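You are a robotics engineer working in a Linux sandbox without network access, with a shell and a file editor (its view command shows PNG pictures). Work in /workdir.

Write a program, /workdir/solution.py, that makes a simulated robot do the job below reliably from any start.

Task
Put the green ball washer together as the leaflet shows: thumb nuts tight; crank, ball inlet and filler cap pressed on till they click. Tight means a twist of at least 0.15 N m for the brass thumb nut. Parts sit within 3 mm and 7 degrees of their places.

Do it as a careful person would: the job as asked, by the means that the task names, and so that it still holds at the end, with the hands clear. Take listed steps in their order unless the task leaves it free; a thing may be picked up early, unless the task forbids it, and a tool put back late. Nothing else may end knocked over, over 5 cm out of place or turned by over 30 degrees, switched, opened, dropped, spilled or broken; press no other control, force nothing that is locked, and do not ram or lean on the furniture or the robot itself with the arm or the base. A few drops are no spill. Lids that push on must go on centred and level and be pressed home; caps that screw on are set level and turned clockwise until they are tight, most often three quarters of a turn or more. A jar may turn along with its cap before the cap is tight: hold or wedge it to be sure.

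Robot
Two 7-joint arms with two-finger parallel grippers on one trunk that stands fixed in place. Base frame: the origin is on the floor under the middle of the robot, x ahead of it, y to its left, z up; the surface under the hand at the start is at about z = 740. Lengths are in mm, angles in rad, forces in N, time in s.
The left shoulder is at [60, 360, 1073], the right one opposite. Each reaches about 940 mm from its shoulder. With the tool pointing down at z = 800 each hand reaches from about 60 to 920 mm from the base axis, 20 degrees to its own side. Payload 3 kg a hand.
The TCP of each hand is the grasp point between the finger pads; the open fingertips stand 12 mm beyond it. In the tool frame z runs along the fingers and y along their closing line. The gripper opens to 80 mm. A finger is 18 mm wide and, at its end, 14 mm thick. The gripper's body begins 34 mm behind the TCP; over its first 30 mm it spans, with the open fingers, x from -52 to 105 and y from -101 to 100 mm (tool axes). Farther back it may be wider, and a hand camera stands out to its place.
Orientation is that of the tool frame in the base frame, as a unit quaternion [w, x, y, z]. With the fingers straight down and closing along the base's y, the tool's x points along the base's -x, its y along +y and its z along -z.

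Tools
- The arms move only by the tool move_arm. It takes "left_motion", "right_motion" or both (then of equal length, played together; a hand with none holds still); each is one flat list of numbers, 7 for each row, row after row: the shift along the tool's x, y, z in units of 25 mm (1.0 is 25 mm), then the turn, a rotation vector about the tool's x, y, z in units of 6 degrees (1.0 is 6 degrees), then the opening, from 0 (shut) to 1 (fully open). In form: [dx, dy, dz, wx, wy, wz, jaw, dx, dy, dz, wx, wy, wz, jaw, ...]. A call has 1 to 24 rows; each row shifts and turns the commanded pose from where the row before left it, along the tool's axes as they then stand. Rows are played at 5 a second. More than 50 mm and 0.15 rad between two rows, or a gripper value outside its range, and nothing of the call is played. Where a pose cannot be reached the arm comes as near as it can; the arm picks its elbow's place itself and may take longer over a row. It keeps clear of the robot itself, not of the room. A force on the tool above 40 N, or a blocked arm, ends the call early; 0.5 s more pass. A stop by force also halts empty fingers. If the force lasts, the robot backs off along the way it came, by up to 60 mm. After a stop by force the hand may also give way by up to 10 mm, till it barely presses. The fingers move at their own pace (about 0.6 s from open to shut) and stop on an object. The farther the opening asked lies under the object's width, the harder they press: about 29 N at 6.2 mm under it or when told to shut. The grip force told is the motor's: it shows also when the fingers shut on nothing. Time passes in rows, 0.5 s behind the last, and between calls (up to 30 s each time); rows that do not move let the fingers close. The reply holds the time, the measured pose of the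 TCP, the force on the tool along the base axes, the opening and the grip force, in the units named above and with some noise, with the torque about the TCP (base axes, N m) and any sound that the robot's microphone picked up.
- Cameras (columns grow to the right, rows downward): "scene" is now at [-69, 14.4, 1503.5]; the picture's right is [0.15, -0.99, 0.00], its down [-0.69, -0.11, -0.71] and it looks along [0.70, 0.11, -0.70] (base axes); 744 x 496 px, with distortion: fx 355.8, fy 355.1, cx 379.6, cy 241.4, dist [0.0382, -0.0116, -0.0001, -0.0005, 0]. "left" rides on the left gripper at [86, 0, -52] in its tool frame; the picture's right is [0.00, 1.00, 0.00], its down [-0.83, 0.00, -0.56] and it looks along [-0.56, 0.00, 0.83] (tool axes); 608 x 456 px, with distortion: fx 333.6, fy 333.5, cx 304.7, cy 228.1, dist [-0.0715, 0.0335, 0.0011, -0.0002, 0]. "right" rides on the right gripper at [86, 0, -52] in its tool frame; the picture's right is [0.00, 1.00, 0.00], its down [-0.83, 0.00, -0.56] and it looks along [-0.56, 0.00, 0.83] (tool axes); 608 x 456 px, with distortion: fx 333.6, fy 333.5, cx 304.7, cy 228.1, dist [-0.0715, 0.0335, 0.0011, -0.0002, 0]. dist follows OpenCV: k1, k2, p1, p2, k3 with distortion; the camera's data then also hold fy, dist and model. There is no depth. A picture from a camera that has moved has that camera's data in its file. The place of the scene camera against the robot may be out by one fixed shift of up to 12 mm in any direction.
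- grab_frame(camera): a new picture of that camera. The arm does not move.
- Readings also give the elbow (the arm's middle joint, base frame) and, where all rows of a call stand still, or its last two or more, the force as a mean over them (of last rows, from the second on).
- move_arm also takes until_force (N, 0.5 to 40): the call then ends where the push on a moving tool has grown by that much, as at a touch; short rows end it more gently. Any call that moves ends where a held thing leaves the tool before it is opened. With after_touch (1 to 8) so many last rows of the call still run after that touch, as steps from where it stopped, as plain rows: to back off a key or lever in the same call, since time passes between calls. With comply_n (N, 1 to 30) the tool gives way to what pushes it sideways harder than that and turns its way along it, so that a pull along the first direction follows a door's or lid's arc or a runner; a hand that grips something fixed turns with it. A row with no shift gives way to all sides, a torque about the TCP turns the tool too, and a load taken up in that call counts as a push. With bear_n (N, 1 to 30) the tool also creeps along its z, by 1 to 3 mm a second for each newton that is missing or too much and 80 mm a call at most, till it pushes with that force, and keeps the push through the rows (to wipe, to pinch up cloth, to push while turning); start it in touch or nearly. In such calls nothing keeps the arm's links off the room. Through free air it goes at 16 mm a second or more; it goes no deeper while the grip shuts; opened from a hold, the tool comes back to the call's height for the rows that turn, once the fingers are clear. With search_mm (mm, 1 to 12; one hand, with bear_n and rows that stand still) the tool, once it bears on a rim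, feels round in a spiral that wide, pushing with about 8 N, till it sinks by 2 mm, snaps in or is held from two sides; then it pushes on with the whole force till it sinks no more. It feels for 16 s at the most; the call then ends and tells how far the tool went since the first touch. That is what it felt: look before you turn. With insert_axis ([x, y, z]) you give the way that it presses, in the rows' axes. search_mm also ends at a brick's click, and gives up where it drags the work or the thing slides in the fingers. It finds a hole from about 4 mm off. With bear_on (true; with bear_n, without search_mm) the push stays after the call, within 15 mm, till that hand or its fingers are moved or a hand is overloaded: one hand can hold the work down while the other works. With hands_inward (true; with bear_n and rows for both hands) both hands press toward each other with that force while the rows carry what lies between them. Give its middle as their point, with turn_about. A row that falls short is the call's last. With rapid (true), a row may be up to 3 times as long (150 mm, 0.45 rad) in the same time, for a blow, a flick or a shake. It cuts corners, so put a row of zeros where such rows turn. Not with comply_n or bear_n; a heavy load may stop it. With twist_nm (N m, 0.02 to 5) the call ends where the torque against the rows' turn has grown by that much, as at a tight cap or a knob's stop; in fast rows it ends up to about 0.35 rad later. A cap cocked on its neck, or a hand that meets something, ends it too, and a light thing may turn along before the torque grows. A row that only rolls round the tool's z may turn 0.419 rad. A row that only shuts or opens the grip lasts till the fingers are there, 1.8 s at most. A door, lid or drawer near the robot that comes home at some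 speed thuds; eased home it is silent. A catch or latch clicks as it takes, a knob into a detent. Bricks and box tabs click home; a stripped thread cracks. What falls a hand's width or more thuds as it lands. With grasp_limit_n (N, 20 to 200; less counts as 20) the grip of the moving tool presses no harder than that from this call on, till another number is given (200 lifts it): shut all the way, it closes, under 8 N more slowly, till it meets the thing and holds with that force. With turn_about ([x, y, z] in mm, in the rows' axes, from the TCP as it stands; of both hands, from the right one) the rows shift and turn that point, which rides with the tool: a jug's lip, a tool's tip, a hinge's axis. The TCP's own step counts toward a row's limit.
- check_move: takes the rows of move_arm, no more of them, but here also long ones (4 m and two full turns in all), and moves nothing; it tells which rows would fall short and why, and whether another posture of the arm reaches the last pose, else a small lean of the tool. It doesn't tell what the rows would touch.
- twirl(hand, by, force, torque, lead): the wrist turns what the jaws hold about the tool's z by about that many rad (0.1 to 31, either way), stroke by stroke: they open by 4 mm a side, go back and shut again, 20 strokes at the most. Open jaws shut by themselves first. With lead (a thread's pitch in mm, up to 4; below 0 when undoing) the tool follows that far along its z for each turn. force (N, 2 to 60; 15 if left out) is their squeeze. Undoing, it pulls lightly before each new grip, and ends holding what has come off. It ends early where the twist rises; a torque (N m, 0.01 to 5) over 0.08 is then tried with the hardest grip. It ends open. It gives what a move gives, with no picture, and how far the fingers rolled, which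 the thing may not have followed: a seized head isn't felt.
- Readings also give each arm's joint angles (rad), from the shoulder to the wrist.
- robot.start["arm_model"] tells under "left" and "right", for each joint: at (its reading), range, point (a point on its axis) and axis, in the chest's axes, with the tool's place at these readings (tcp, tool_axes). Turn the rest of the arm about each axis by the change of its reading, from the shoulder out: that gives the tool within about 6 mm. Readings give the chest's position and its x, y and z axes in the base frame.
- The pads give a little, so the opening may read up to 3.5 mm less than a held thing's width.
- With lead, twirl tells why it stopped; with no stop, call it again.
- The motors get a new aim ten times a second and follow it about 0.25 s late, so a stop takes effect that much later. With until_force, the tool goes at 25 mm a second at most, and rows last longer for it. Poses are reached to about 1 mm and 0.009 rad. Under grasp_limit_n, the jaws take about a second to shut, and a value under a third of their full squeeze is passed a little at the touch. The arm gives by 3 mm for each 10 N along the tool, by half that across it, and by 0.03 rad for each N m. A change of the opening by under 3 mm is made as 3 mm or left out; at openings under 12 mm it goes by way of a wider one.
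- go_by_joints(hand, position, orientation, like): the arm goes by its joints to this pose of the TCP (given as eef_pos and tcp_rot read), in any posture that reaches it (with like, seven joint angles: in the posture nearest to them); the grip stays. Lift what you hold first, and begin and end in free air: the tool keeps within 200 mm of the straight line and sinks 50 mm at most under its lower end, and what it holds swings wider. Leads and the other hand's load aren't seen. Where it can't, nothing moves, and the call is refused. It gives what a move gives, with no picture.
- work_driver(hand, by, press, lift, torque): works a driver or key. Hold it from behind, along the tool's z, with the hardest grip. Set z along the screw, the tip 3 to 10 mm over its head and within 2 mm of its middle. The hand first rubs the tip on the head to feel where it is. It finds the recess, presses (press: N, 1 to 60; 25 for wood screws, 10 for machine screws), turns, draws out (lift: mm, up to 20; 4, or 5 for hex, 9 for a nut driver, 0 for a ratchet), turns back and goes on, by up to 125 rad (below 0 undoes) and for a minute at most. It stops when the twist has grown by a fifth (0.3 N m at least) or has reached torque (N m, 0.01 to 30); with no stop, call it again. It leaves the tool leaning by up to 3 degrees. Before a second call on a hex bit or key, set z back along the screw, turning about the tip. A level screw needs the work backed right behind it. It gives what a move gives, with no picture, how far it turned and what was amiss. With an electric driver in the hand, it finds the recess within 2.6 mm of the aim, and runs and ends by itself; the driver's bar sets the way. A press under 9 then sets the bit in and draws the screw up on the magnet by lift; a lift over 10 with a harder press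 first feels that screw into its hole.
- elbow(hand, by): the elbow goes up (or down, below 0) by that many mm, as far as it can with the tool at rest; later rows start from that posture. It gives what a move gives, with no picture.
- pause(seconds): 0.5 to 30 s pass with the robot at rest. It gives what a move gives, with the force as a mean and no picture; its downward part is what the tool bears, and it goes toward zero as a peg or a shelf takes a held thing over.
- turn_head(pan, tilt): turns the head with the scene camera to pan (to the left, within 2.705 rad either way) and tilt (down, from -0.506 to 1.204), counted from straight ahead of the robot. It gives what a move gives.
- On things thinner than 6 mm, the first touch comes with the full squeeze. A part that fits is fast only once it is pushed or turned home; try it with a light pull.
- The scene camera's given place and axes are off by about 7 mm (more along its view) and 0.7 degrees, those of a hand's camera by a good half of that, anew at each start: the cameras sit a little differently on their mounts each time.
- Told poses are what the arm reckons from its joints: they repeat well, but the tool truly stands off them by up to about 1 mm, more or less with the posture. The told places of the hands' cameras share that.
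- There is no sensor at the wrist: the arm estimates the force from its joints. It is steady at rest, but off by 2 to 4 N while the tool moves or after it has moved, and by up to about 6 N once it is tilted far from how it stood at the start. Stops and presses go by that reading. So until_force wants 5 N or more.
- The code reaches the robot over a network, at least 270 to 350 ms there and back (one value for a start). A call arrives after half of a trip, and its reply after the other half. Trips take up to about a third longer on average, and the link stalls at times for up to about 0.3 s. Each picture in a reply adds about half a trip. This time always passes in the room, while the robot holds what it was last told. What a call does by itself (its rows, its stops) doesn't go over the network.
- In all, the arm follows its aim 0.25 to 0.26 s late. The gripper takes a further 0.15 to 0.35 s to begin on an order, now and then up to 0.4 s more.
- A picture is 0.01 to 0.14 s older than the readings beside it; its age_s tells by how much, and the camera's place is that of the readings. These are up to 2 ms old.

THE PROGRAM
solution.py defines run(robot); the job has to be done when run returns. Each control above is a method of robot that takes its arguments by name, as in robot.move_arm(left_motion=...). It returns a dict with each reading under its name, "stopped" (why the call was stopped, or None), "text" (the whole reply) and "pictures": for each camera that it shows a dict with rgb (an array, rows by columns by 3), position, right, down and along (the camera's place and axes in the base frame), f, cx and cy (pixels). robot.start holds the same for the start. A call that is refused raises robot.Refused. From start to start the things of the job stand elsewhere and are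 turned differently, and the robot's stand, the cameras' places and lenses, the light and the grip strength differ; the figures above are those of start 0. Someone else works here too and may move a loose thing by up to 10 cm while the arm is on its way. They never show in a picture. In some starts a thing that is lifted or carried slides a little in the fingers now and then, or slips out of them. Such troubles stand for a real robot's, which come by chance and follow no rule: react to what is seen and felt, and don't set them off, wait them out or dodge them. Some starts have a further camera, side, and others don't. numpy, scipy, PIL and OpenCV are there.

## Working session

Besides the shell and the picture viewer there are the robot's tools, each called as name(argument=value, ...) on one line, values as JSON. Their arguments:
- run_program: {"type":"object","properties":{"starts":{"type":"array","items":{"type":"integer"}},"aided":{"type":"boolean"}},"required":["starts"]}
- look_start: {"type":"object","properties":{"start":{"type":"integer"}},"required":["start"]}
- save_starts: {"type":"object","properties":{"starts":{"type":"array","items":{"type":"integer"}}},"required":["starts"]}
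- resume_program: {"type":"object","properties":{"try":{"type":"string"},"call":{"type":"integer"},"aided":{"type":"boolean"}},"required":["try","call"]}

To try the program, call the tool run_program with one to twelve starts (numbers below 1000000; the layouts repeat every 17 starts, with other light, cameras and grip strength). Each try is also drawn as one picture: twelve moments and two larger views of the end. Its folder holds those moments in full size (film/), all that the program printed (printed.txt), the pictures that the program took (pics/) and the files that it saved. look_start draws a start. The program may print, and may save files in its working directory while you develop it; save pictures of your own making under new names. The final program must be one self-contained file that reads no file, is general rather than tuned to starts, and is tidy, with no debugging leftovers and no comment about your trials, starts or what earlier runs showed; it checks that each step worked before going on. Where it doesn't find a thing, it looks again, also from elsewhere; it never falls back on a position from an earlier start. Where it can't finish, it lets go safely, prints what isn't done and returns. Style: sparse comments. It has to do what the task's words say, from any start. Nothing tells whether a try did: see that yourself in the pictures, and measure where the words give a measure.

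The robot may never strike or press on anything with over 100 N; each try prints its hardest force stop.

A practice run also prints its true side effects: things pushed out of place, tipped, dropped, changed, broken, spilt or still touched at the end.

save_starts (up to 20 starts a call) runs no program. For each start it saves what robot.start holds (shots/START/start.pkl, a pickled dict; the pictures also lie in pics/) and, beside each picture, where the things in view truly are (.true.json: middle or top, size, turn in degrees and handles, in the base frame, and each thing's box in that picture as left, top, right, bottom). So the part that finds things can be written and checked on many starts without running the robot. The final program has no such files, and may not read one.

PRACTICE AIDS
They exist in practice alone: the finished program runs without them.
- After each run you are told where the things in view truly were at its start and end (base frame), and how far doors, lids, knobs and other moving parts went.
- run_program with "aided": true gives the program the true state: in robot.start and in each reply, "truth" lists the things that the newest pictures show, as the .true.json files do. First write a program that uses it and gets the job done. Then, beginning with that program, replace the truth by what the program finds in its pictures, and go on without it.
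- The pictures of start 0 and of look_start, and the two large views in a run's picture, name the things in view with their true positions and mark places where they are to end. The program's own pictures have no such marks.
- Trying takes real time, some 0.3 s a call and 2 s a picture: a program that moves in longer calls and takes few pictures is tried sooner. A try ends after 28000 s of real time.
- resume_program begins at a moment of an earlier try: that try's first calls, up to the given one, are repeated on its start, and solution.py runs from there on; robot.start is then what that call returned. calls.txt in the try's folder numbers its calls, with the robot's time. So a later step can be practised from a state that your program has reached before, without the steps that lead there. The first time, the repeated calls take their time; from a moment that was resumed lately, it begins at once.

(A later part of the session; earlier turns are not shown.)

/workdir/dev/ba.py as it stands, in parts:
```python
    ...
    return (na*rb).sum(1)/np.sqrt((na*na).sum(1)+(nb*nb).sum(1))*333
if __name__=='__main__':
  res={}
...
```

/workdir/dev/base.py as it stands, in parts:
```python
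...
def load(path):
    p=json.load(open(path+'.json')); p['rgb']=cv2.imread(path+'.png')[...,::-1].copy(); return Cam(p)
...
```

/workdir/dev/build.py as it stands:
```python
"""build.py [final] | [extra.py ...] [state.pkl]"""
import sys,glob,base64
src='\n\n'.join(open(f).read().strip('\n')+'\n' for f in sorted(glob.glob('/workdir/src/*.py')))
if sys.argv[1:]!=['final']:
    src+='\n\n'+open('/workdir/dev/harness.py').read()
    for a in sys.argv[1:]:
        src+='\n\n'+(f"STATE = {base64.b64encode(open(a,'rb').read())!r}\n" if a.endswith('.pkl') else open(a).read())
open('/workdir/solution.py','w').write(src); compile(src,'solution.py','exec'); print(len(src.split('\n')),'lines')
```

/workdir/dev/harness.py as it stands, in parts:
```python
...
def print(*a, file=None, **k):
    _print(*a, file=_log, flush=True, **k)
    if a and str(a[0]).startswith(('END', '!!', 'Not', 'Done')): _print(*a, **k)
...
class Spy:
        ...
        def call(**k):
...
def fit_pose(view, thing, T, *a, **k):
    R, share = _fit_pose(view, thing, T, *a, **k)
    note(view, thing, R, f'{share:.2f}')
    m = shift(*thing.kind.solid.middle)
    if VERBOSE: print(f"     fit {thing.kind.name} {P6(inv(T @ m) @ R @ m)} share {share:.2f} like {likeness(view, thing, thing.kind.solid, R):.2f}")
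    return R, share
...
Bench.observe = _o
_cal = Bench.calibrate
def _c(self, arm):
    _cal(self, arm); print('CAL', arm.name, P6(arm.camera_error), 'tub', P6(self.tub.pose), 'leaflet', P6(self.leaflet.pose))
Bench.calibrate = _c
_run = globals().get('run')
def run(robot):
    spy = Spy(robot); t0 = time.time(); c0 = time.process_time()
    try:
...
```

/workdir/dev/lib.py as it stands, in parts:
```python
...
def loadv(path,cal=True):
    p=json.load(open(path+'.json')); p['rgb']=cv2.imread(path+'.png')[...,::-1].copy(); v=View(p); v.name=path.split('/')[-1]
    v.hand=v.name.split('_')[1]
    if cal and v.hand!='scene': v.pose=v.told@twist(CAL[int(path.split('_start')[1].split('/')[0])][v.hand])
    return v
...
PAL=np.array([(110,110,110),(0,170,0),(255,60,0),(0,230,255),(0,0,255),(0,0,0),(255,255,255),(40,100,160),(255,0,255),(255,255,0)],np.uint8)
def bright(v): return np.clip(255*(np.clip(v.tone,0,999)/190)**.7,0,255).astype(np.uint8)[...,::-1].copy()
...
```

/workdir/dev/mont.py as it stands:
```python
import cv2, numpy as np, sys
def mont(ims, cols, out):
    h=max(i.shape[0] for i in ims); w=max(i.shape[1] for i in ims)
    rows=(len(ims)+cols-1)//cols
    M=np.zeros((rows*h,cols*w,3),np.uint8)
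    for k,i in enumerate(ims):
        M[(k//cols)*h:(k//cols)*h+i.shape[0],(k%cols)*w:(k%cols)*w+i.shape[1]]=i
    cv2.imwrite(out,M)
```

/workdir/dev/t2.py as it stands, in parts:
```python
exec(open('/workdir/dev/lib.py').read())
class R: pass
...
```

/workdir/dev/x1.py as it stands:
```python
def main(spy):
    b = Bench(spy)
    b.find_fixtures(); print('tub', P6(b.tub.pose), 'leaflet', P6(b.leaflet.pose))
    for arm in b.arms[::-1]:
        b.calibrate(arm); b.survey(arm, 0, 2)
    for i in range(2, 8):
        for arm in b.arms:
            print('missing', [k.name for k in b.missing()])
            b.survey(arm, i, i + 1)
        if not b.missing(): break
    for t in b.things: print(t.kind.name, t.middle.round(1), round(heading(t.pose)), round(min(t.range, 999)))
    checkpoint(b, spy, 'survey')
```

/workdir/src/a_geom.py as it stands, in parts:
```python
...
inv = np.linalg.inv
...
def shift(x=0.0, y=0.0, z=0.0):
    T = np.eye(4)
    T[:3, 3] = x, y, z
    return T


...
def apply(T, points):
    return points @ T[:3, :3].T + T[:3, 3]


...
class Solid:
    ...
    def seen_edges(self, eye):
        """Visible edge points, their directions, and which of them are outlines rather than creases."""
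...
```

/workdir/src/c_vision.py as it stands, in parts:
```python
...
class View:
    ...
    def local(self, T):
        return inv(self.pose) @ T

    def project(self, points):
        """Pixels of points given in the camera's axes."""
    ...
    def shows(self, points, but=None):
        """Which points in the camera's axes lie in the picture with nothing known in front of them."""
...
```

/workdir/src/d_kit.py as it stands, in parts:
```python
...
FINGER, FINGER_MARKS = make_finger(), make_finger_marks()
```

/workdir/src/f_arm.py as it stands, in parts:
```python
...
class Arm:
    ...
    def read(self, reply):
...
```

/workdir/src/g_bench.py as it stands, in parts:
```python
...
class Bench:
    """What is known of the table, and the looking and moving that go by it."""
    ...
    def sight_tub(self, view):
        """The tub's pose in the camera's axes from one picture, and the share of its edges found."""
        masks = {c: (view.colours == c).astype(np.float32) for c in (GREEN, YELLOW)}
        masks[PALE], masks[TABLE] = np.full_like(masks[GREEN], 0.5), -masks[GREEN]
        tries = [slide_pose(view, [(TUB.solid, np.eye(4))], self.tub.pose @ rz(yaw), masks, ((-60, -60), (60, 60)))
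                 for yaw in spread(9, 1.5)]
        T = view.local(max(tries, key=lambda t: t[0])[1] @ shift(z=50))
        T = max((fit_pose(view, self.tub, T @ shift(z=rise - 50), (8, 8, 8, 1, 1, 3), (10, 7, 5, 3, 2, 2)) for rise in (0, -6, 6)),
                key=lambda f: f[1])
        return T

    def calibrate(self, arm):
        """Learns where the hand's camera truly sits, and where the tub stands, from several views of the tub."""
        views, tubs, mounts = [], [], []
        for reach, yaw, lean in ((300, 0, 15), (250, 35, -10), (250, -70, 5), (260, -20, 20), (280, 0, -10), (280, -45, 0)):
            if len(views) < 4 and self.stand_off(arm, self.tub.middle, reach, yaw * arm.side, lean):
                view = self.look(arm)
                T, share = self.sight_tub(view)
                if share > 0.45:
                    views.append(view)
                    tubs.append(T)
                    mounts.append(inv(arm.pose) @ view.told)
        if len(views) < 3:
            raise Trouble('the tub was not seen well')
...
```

View /workdir/v/a.png

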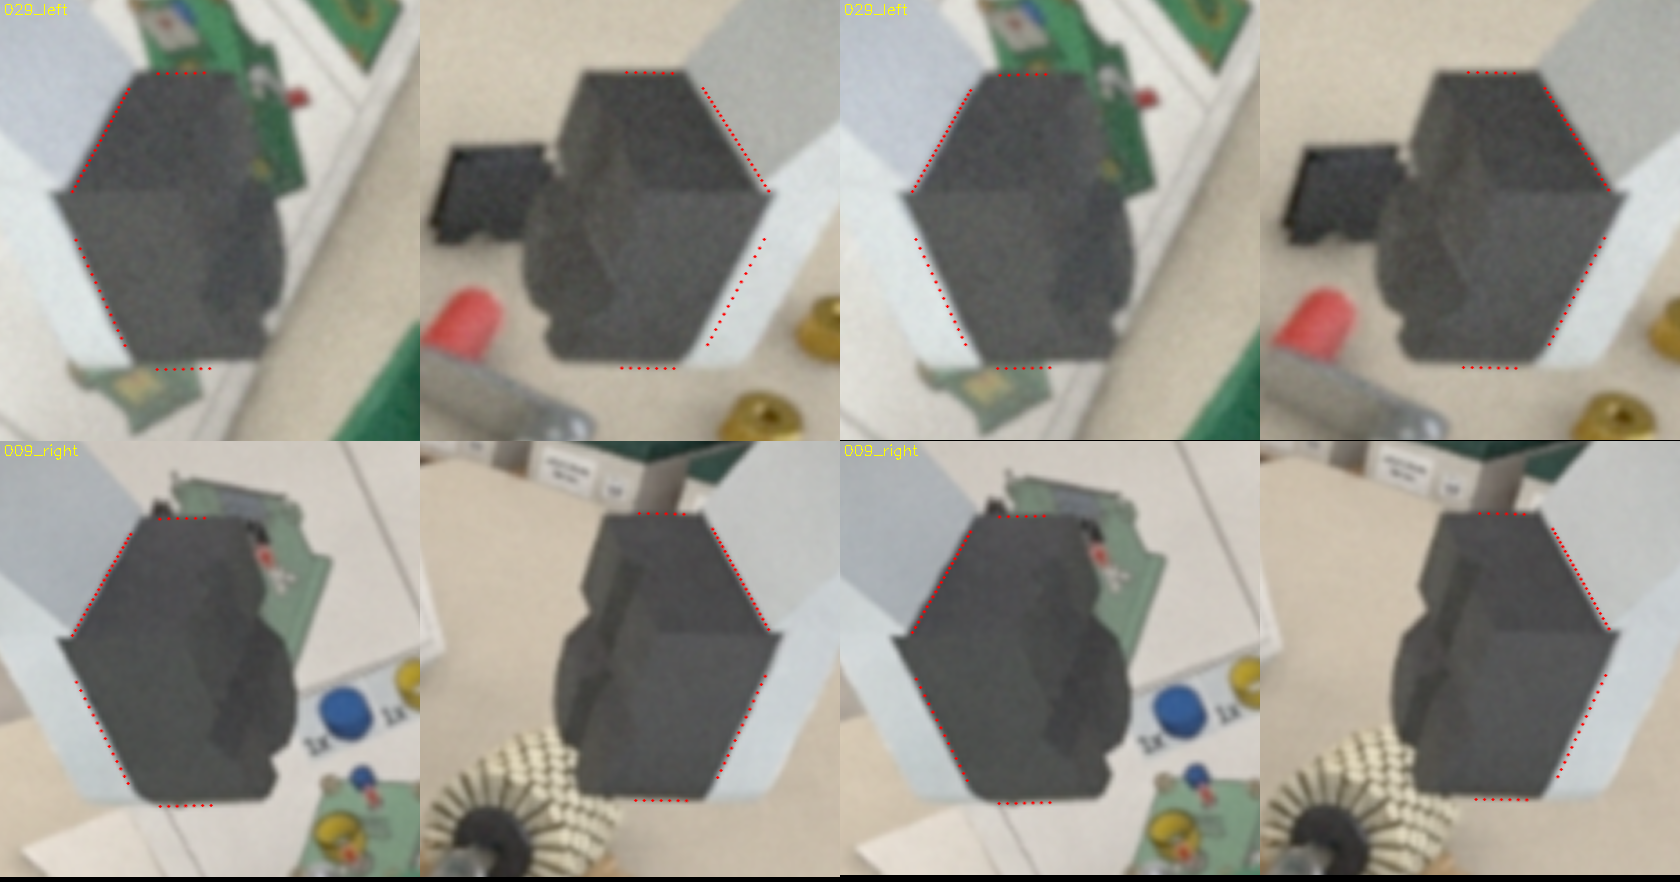

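```bash
cd /workdir; python3 - <<'E'
s=open('src/g_bench.py').read()
s=s.replace("((300, 0, 15), (250, 35, -10), (250, -70, 5), (260, -20, 20), (280, 0, -10), (280, -45, 0))","((320, 0, 15), (230, 70, 0), (240, -95, 5), (250, -170, 25), (230, 0, -10), (280, -45, 0), (280, 30, 20))")
s=s.replace("if len(views) < 4 and","if len(views) < 5 and")
s=s.replace('''        T = view.local(max(tries, key=lambda t: t[0])[1] @ shift(z=50))
        T = max((fit_pose(view, self.tub, T @ shift(z=rise - 50), (8, 8, 8, 1, 1, 3), (10, 7, 5, 3, 2, 2)) for rise in (0, -6, 6)),
                key=lambda f: f[1])
        return T
''','''        T = view.local(max(tries, key=lambda t: t[0])[1])
        fits = [fit_pose(view, self.tub, T @ shift(z=rise), (8, 8, 8, 1, 1, 3), (10, 7, 5, 3, 2, 2)) for rise in (0, -6, 6)]
        return max(fits, key=lambda f: f[1])
''')
open('src/g_bench.py','w').write(s)
s=open('dev/harness.py').read()
s=s.replace("_cal = Bench.calibrate\n","""_cal = Bench.calibrate
_fit_edges = fit_edges
def fit_edges(sightings, slack, *a, **k):
    x, sh = _fit_edges(sightings, slack, *a, **k)
    if len(slack) >= 10: print('     joint', x[:10], np.round(sh, 2))
    return x, sh
""")
open('dev/harness.py','w').write(s)
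E
python3 dev/build.py dev/x1.py
```

```text
1282 lines
```

run_program(starts=[0,7])

```text
start 0: the program ran to its end; ended at 89 s after 36 calls; force stops 0; side effects: none; picture: runs/010_start0/film.png
truly, at the start (base frame, mm): blue brush pad middle [805.0, 197.0, 770.0], turned -88.0 degrees; white lower bearing middle [603.0, -77.0, 748.0], turned -86.0 degrees; black upper bearing middle [662.0, -227.0, 756.0], turned -66.0 degrees; blue brush pad middle [902.0, 277.0, 770.0], turned -55.0 degrees; white lower bearing middle [785.0, -58.0, 748.0], turned -89.0 degrees; black upper bearing middle [825.0, -309.0, 756.0], turned -58.0 degrees; cream brush roller middle [805.0, -166.0, 772.0], turned 13.0 degrees; green washer lid middle [643.0, 258.0, 752.0], turned -91.0 degrees; white flag sign middle [799.0, 402.0, 780.0], turned -87.0 degrees; red-handled crank middle [642.0, -143.0, 750.0], turned -14.0 degrees; brass thumb nut middle [541.0, -214.0, 746.0], turned -89.0 degrees; brass thumb nut middle [586.0, -249.0, 746.0], turned -84.0 degrees; brass thumb nut middle [563.0, -158.0, 746.0], turned -107.0 degrees; brass thumb nut middle [601.0, -208.0, 746.0], turned -95.0 degrees; yellow ball inlet middle [589.0, 419.0, 755.0], turned -69.0 degrees; blue filler cap middle [688.0, 404.0, 750.0], turned -56.0 degrees
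truly, at the end (base frame, mm): blue brush pad middle [805.0, 197.0, 770.0], turned -88.0 degrees; white lower bearing middle [603.0, -77.0, 748.0], turned -86.0 degrees; black upper bearing middle [662.0, -227.0, 756.0], turned -66.0 degrees; blue brush pad middle [902.0, 277.0, 770.0], turned -55.0 degrees; white lower bearing middle [785.0, -58.0, 748.0], turned -89.0 degrees; black upper bearing middle [825.0, -309.0, 756.0], turned -58.0 degrees; cream brush roller middle [805.0, -166.0, 772.0], turned 13.0 degrees; green washer lid middle [643.0, 258.0, 752.0], turned -91.0 degrees; white flag sign middle [799.0, 402.0, 780.0], turned -87.0 degrees; red-handled crank middle [642.0, -143.0, 750.0], turned -14.0 degrees; brass thumb nut middle [541.0, -214.0, 746.0], turned -89.0 degrees; brass thumb nut middle [586.0, -249.0, 746.0], turned -84.0 degrees; brass thumb nut middle [563.0, -158.0, 746.0], turned -107.0 degrees; brass thumb nut middle [601.0, -208.0, 746.0], turned -95.0 degrees; yellow ball inlet middle [589.0, 419.0, 755.0], turned -69.0 degrees; blue filler cap middle [688.0, 404.0, 750.0], turned -56.0 degrees
END calls 36 robot time 89 real 69 cpu 5

start 7: the program ran to its end; ended at 81 s after 35 calls; force stops 0; side effects: none; picture: runs/010_start7/film.png
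truly, at the start (base frame, mm): blue brush pad middle [846.0, 264.0, 770.0], turned -90.0 degrees; white lower bearing middle [741.0, 23.0, 748.0], turned -103.0 degrees; black upper bearing middle [722.0, -137.0, 756.0], turned -61.0 degrees; blue brush pad middle [849.0, 384.0, 770.0], turned -105.0 degrees; white lower bearing middle [781.0, -16.0, 748.0], turned -97.0 degrees; black upper bearing middle [660.0, -195.0, 756.0], turned -104.0 degrees; cream brush roller middle [796.0, -129.0, 772.0], turned 5.0 degrees; green washer lid middle [690.0, 331.0, 752.0], turned -92.0 degrees; white flag sign middle [848.0, 515.0, 780.0], turned -112.0 degrees; red-handled crank middle [607.0, 19.0, 750.0], turned 23.0 degrees; brass thumb nut middle [544.0, -106.0, 746.0], turned -64.0 degrees; brass thumb nut middle [585.0, -216.0, 746.0], turned -107.0 degrees; brass thumb nut middle [630.0, -126.0, 746.0], turned -92.0 degrees; brass thumb nut middle [655.0, -84.0, 746.0], turned -128.0 degrees; yellow ball inlet middle [613.0, 467.0, 755.0], turned -107.0 degrees; blue filler cap middle [776.0, 477.0, 750.0], turned -115.0 degrees
truly, at the end (base frame, mm): blue brush pad middle [846.0, 264.0, 770.0], turned -90.0 degrees; white lower bearing middle [741.0, 23.0, 748.0], turned -103.0 degrees; black upper bearing middle [722.0, -137.0, 756.0], turned -61.0 degrees; blue brush pad middle [849.0, 384.0, 770.0], turned -105.0 degrees; white lower bearing middle [781.0, -16.0, 748.0], turned -97.0 degrees; black upper bearing middle [660.0, -195.0, 756.0], turned -104.0 degrees; cream brush roller middle [796.0, -129.0, 772.0], turned 5.0 degrees; green washer lid middle [690.0, 331.0, 752.0], turned -92.0 degrees; white flag sign middle [848.0, 515.0, 780.0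], turned -112.0 degrees; red-handled crank middle [607.0, 19.0, 750.0], turned 23.0 degrees; brass thumb nut middle [544.0, -106.0, 746.0], turned -64.0 degrees; brass thumb nut middle [585.0, -216.0, 746.0], turned -107.0 degrees; brass thumb nut middle [630.0, -126.0, 746.0], turned -92.0 degrees; brass thumb nut middle [655.0, -84.0, 746.0], turned -128.0 degrees; yellow ball inlet middle [613.0, 467.0, 755.0], turned -107.0 degrees; blue filler cap middle [776.0, 477.0, 750.0], turned -115.0 degrees
END calls 35 robot time 81 real 65 cpu 5
```

```bash
cd /workdir; for s in 0 7; do grep -E 'joint|CAL|LOST|missing \[.+\]|^[a-z].* \[.*\] -?[0-9]+ [0-9]+$' runs/010_start$s/log.txt | cut -c1-170; done
```

```text
     joint [-0.85 -1.39 -3.66 -0.42 -0.32  0.21 -8.49 -9.65 -0.32  0.01] [0.85 0.79 0.81 0.86 0.72]
     joint [-1.11 -0.83 -4.01 -0.32 -0.26  0.24 -8.55 -9.68  0.05  0.  ] [0.84 0.8  0.8  0.86 0.73 0.94 0.97 0.97 0.97 0.93]
CAL right [-1.1 -0.8 -4.0 | -0.3 -0.3 0.2] tub [719.8 49.6 740.1 | 0.0 0.0 0.0] leaflet [924.9 -69.5 740.1 | 0.0 0.0 10.0]
     joint [ 2.69 -1.14 -1.55 -0.63  0.26 -0.11 -0.93 -0.31  0.78 -0.02] [0.81 0.73 0.74 0.8  0.72]
     joint [ 2.73 -0.79 -0.75 -0.46  0.26 -0.03 -0.79 -0.27  0.08 -0.1 ] [0.75 0.71 0.72 0.81 0.73 0.98 0.98 0.98 0.97 0.98]
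CAL left [2.7 -0.8 -0.7 | -0.5 0.3 -0.0] tub [719.0 49.4 740.1 | 0.0 0.0 -0.1] leaflet [924.1 -69.8 740.1 | 0.0 0.0 10.0]
tub [719.   49.4 798.1] 0 999
leaflet [997.5 -56.8 876.1] 10 999
roller [ 804.5 -165.8  772.1] 13 268
crank [ 641.4 -143.   750.1] -14 259
thumb nut [ 540.6 -214.4  746.1] 0 259
thumb nut [ 562.3 -158.8  746.1] 0 263
thumb nut [ 599.8 -208.4  746.1] 0 267
thumb nut [ 585.3 -249.2  746.1] 0 268
upper bearing [ 661.8 -227.2  755.6] 24 251
upper bearing [ 824.6 -308.8  755.6] 32 316
lower bearing [602.4 -77.8 748.1] 4 293
lower bearing [784.6 -58.5 748.1] 1 309
lid [641.4 257.8 752.6] -1 279
ball inlet [588.4 418.4 755.6] 0 282
brush pad [803.2 196.7 770.1] 3 284
filler cap [687.3 402.8 750.1] 0 279
sign [797.7 400.8 780.1] 2 283
brush pad [900.1 276.7 770.1] 36 330
     joint [  2.62  -3.06  -4.97  -0.18  -0.58   0.1   -7.7  -14.12   0.11  -0.11] [0.81 0.73 0.69 0.78 0.72]
     joint [  2.28  -2.29  -4.85  -0.    -0.5    0.03  -7.59 -14.12   0.17   0.  ] [0.81 0.71 0.66 0.79 0.69 0.95 0.95 0.96 0.97 0.94]
CAL right [2.3 -2.3 -4.8 | -0.0 -0.5 0.0] tub [719.0 150.1 740.2 | 0.0 0.0 0.0] leaflet [938.5 -1.4 740.2 | 0.0 0.0 4.0]
     joint [-3.87  1.73  2.31 -0.32 -0.42  0.2   0.95  0.26  1.07 -0.08] [0.81 0.74 0.75 0.8  0.72]
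     joint [-5.03  2.04  2.9  -0.2  -0.15 -0.01  1.08  0.31  0.59  0.21] [0.78 0.74 0.76 0.8  0.7  0.95 0.98 0.98 0.98 0.96]
CAL left [-5.0 2.0 2.9 | -0.2 -0.2 -0.0] tub [720.1 150.4 740.8 | 0.0 0.0 0.2] leaflet [939.5 -1.1 740.8 | 0.0 0.0 4.0]
tub [720.1 150.4 798.8] 0 999
leaflet [1013.9    4.1  876.7] 4 999
roller [ 794.9 -128.3  772.2] 5 266
crank [605.8  19.1 750.2] 24 290
thumb nut [ 542.8 -105.4  746.2] 0 259
thumb nut [ 629.8 -125.5  746.2] 0 265
thumb nut [ 583.5 -214.5  746.2] 0 289
thumb nut [654.2 -83.3 746.2] 0 260
upper bearing [ 659.8 -194.6  755.7] 166 272
upper bearing [ 721.2 -136.6  755.7] 30 259
lower bearing [779.8 -15.4 748.2] 174 288
lower bearing [740.5  23.3 748.2] 167 288
lid [690.5 331.9 753.3] -2 258
sign [847.3 515.7 780.8] -23 405
ball inlet [613.1 467.8 756.3] 0 270
brush pad [847.8 384.8 770.8] -15 293
filler cap [774.9 477.2 750.8] 0 287
brush pad [846.4 272.4 770.8] 180 316
```

```bash
cd /workdir; cat > dev/show.py <<'E'
"""show.py RUN call[w|c] ... : overlays of the fits made in those pictures (w whole picture, c colour classes)"""
exec(open('/workdir/dev/lib.py').read())
KINDS={k.name:k for k in list(globals().values()) if isinstance(k,Kind)}
def load_run(run):
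    d=glob.glob(f'/workdir/runs/{run}*')[0]
    pics,fits=pickle.load(open(d+'/fits.pkl','rb'))
    files=[f[:-4] for f in sorted(glob.glob(d+'/pics/*.png'),key=lambda f:int(f.split('/')[-1].split('_')[0])) if not f.split('/')[-1].startswith('000')]
    return dict(zip(pics[::-1],files[::-1])),fits
def view_of(files,fits,no):
    v=loadv(files[no],False); v.name=str(no); v.no=no
    for n,k,T,tag,bl in fits:
        if n==no: v.blockers=[(k2,KINDS[k2].solid if k2 in KINDS else FINGER,B) for k2,B in bl]; break
    return v
if __name__=='__main__':
    files,fits=load_run(sys.argv[1]); ims=[]; n=len(sys.argv)-2; size=760 if n<=2 else 600 if n<=6 else 420
    for a in sys.argv[2:]:
        no=int(a.rstrip('wcnl')); v=view_of(files,fits,no)
        mine=[f for f in fits if f[0]==no]
        if 'l' in a: mine=mine[-1:]
        if 'c' in a: ims.append(cv2.resize(PAL[v.colours][::-1,::-1],None,fx=size/608,fy=size/608,interpolation=cv2.INTER_NEAREST)); continue
        pts=[]
        for _,k,T,tag,bl in mine:
            v.blockers=[(k2,KINDS[k2].solid if k2 in KINDS else FINGER,B) for k2,B in bl]
            q=apply(T,KINDS[k].solid.seen_edges(inv(T)[:3,3])[0]); pts.append(v.project(q[v.shows(q,'me')]))
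        uv=np.concatenate(pts) if pts else np.zeros((0,2))
        lo,hi=(np.zeros(2),v.size*1.) if 'w' in a or not len(uv) else (uv.min(0)-25,uv.max(0)+25)
        k=size/(hi-lo).max()
        im=cv2.warpAffine(bright(v),np.array([[-k,0,hi[0]*k],[0,-k,hi[1]*k]]),tuple(((hi-lo)*k).astype(int)),flags=cv2.INTER_CUBIC)
        if 'n' not in a:
            for p in uv: cv2.circle(im,tuple(np.round((hi-p)*k*16).astype(int)),8 if k<2 else 13,(0,0,255),-1,cv2.LINE_AA,4)
        cv2.putText(im,a+' '+' '.join(f[3] for f in mine[-2:]),(3,14),0,.5,(0,255,255),1); ims.append(im)
    mont(ims,min(n,2 if n in (2,4) else 3 if n<=9 else 4),'/workdir/v/a.png')
E
grep -E 'spot (brush|sign)|pic left|observe' runs/010_start7/log.txt | tail -12; python3 dev/show.py 010_start7 33w 33c 35w 35c
```

```text
  #23 pic left
  #26 pic left
  #28 pic left
  #31 pic left
  #33 pic left
     spot sign [847.3 515.7 780.8] yaw -23 0.51+0.78 vis 0.95 range 405
     spot brush pad [847.9 385.  770.8] yaw -15 0.77+0.85 vis 1.00 range 395
     spot brush pad [858.6 265.1 770.8] yaw 178 0.57+0.86 vis 0.61 range 426
     observe 0.8s +lid +sign +ball inlet +brush pad +filler cap 
  #35 pic left
     spot brush pad [846.4 272.4 770.8] yaw 180 0.70+0.68 vis 0.96 range 316
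     observe 0.2s lid0.5 pad0.3 cap0.3 +brush pad 
```

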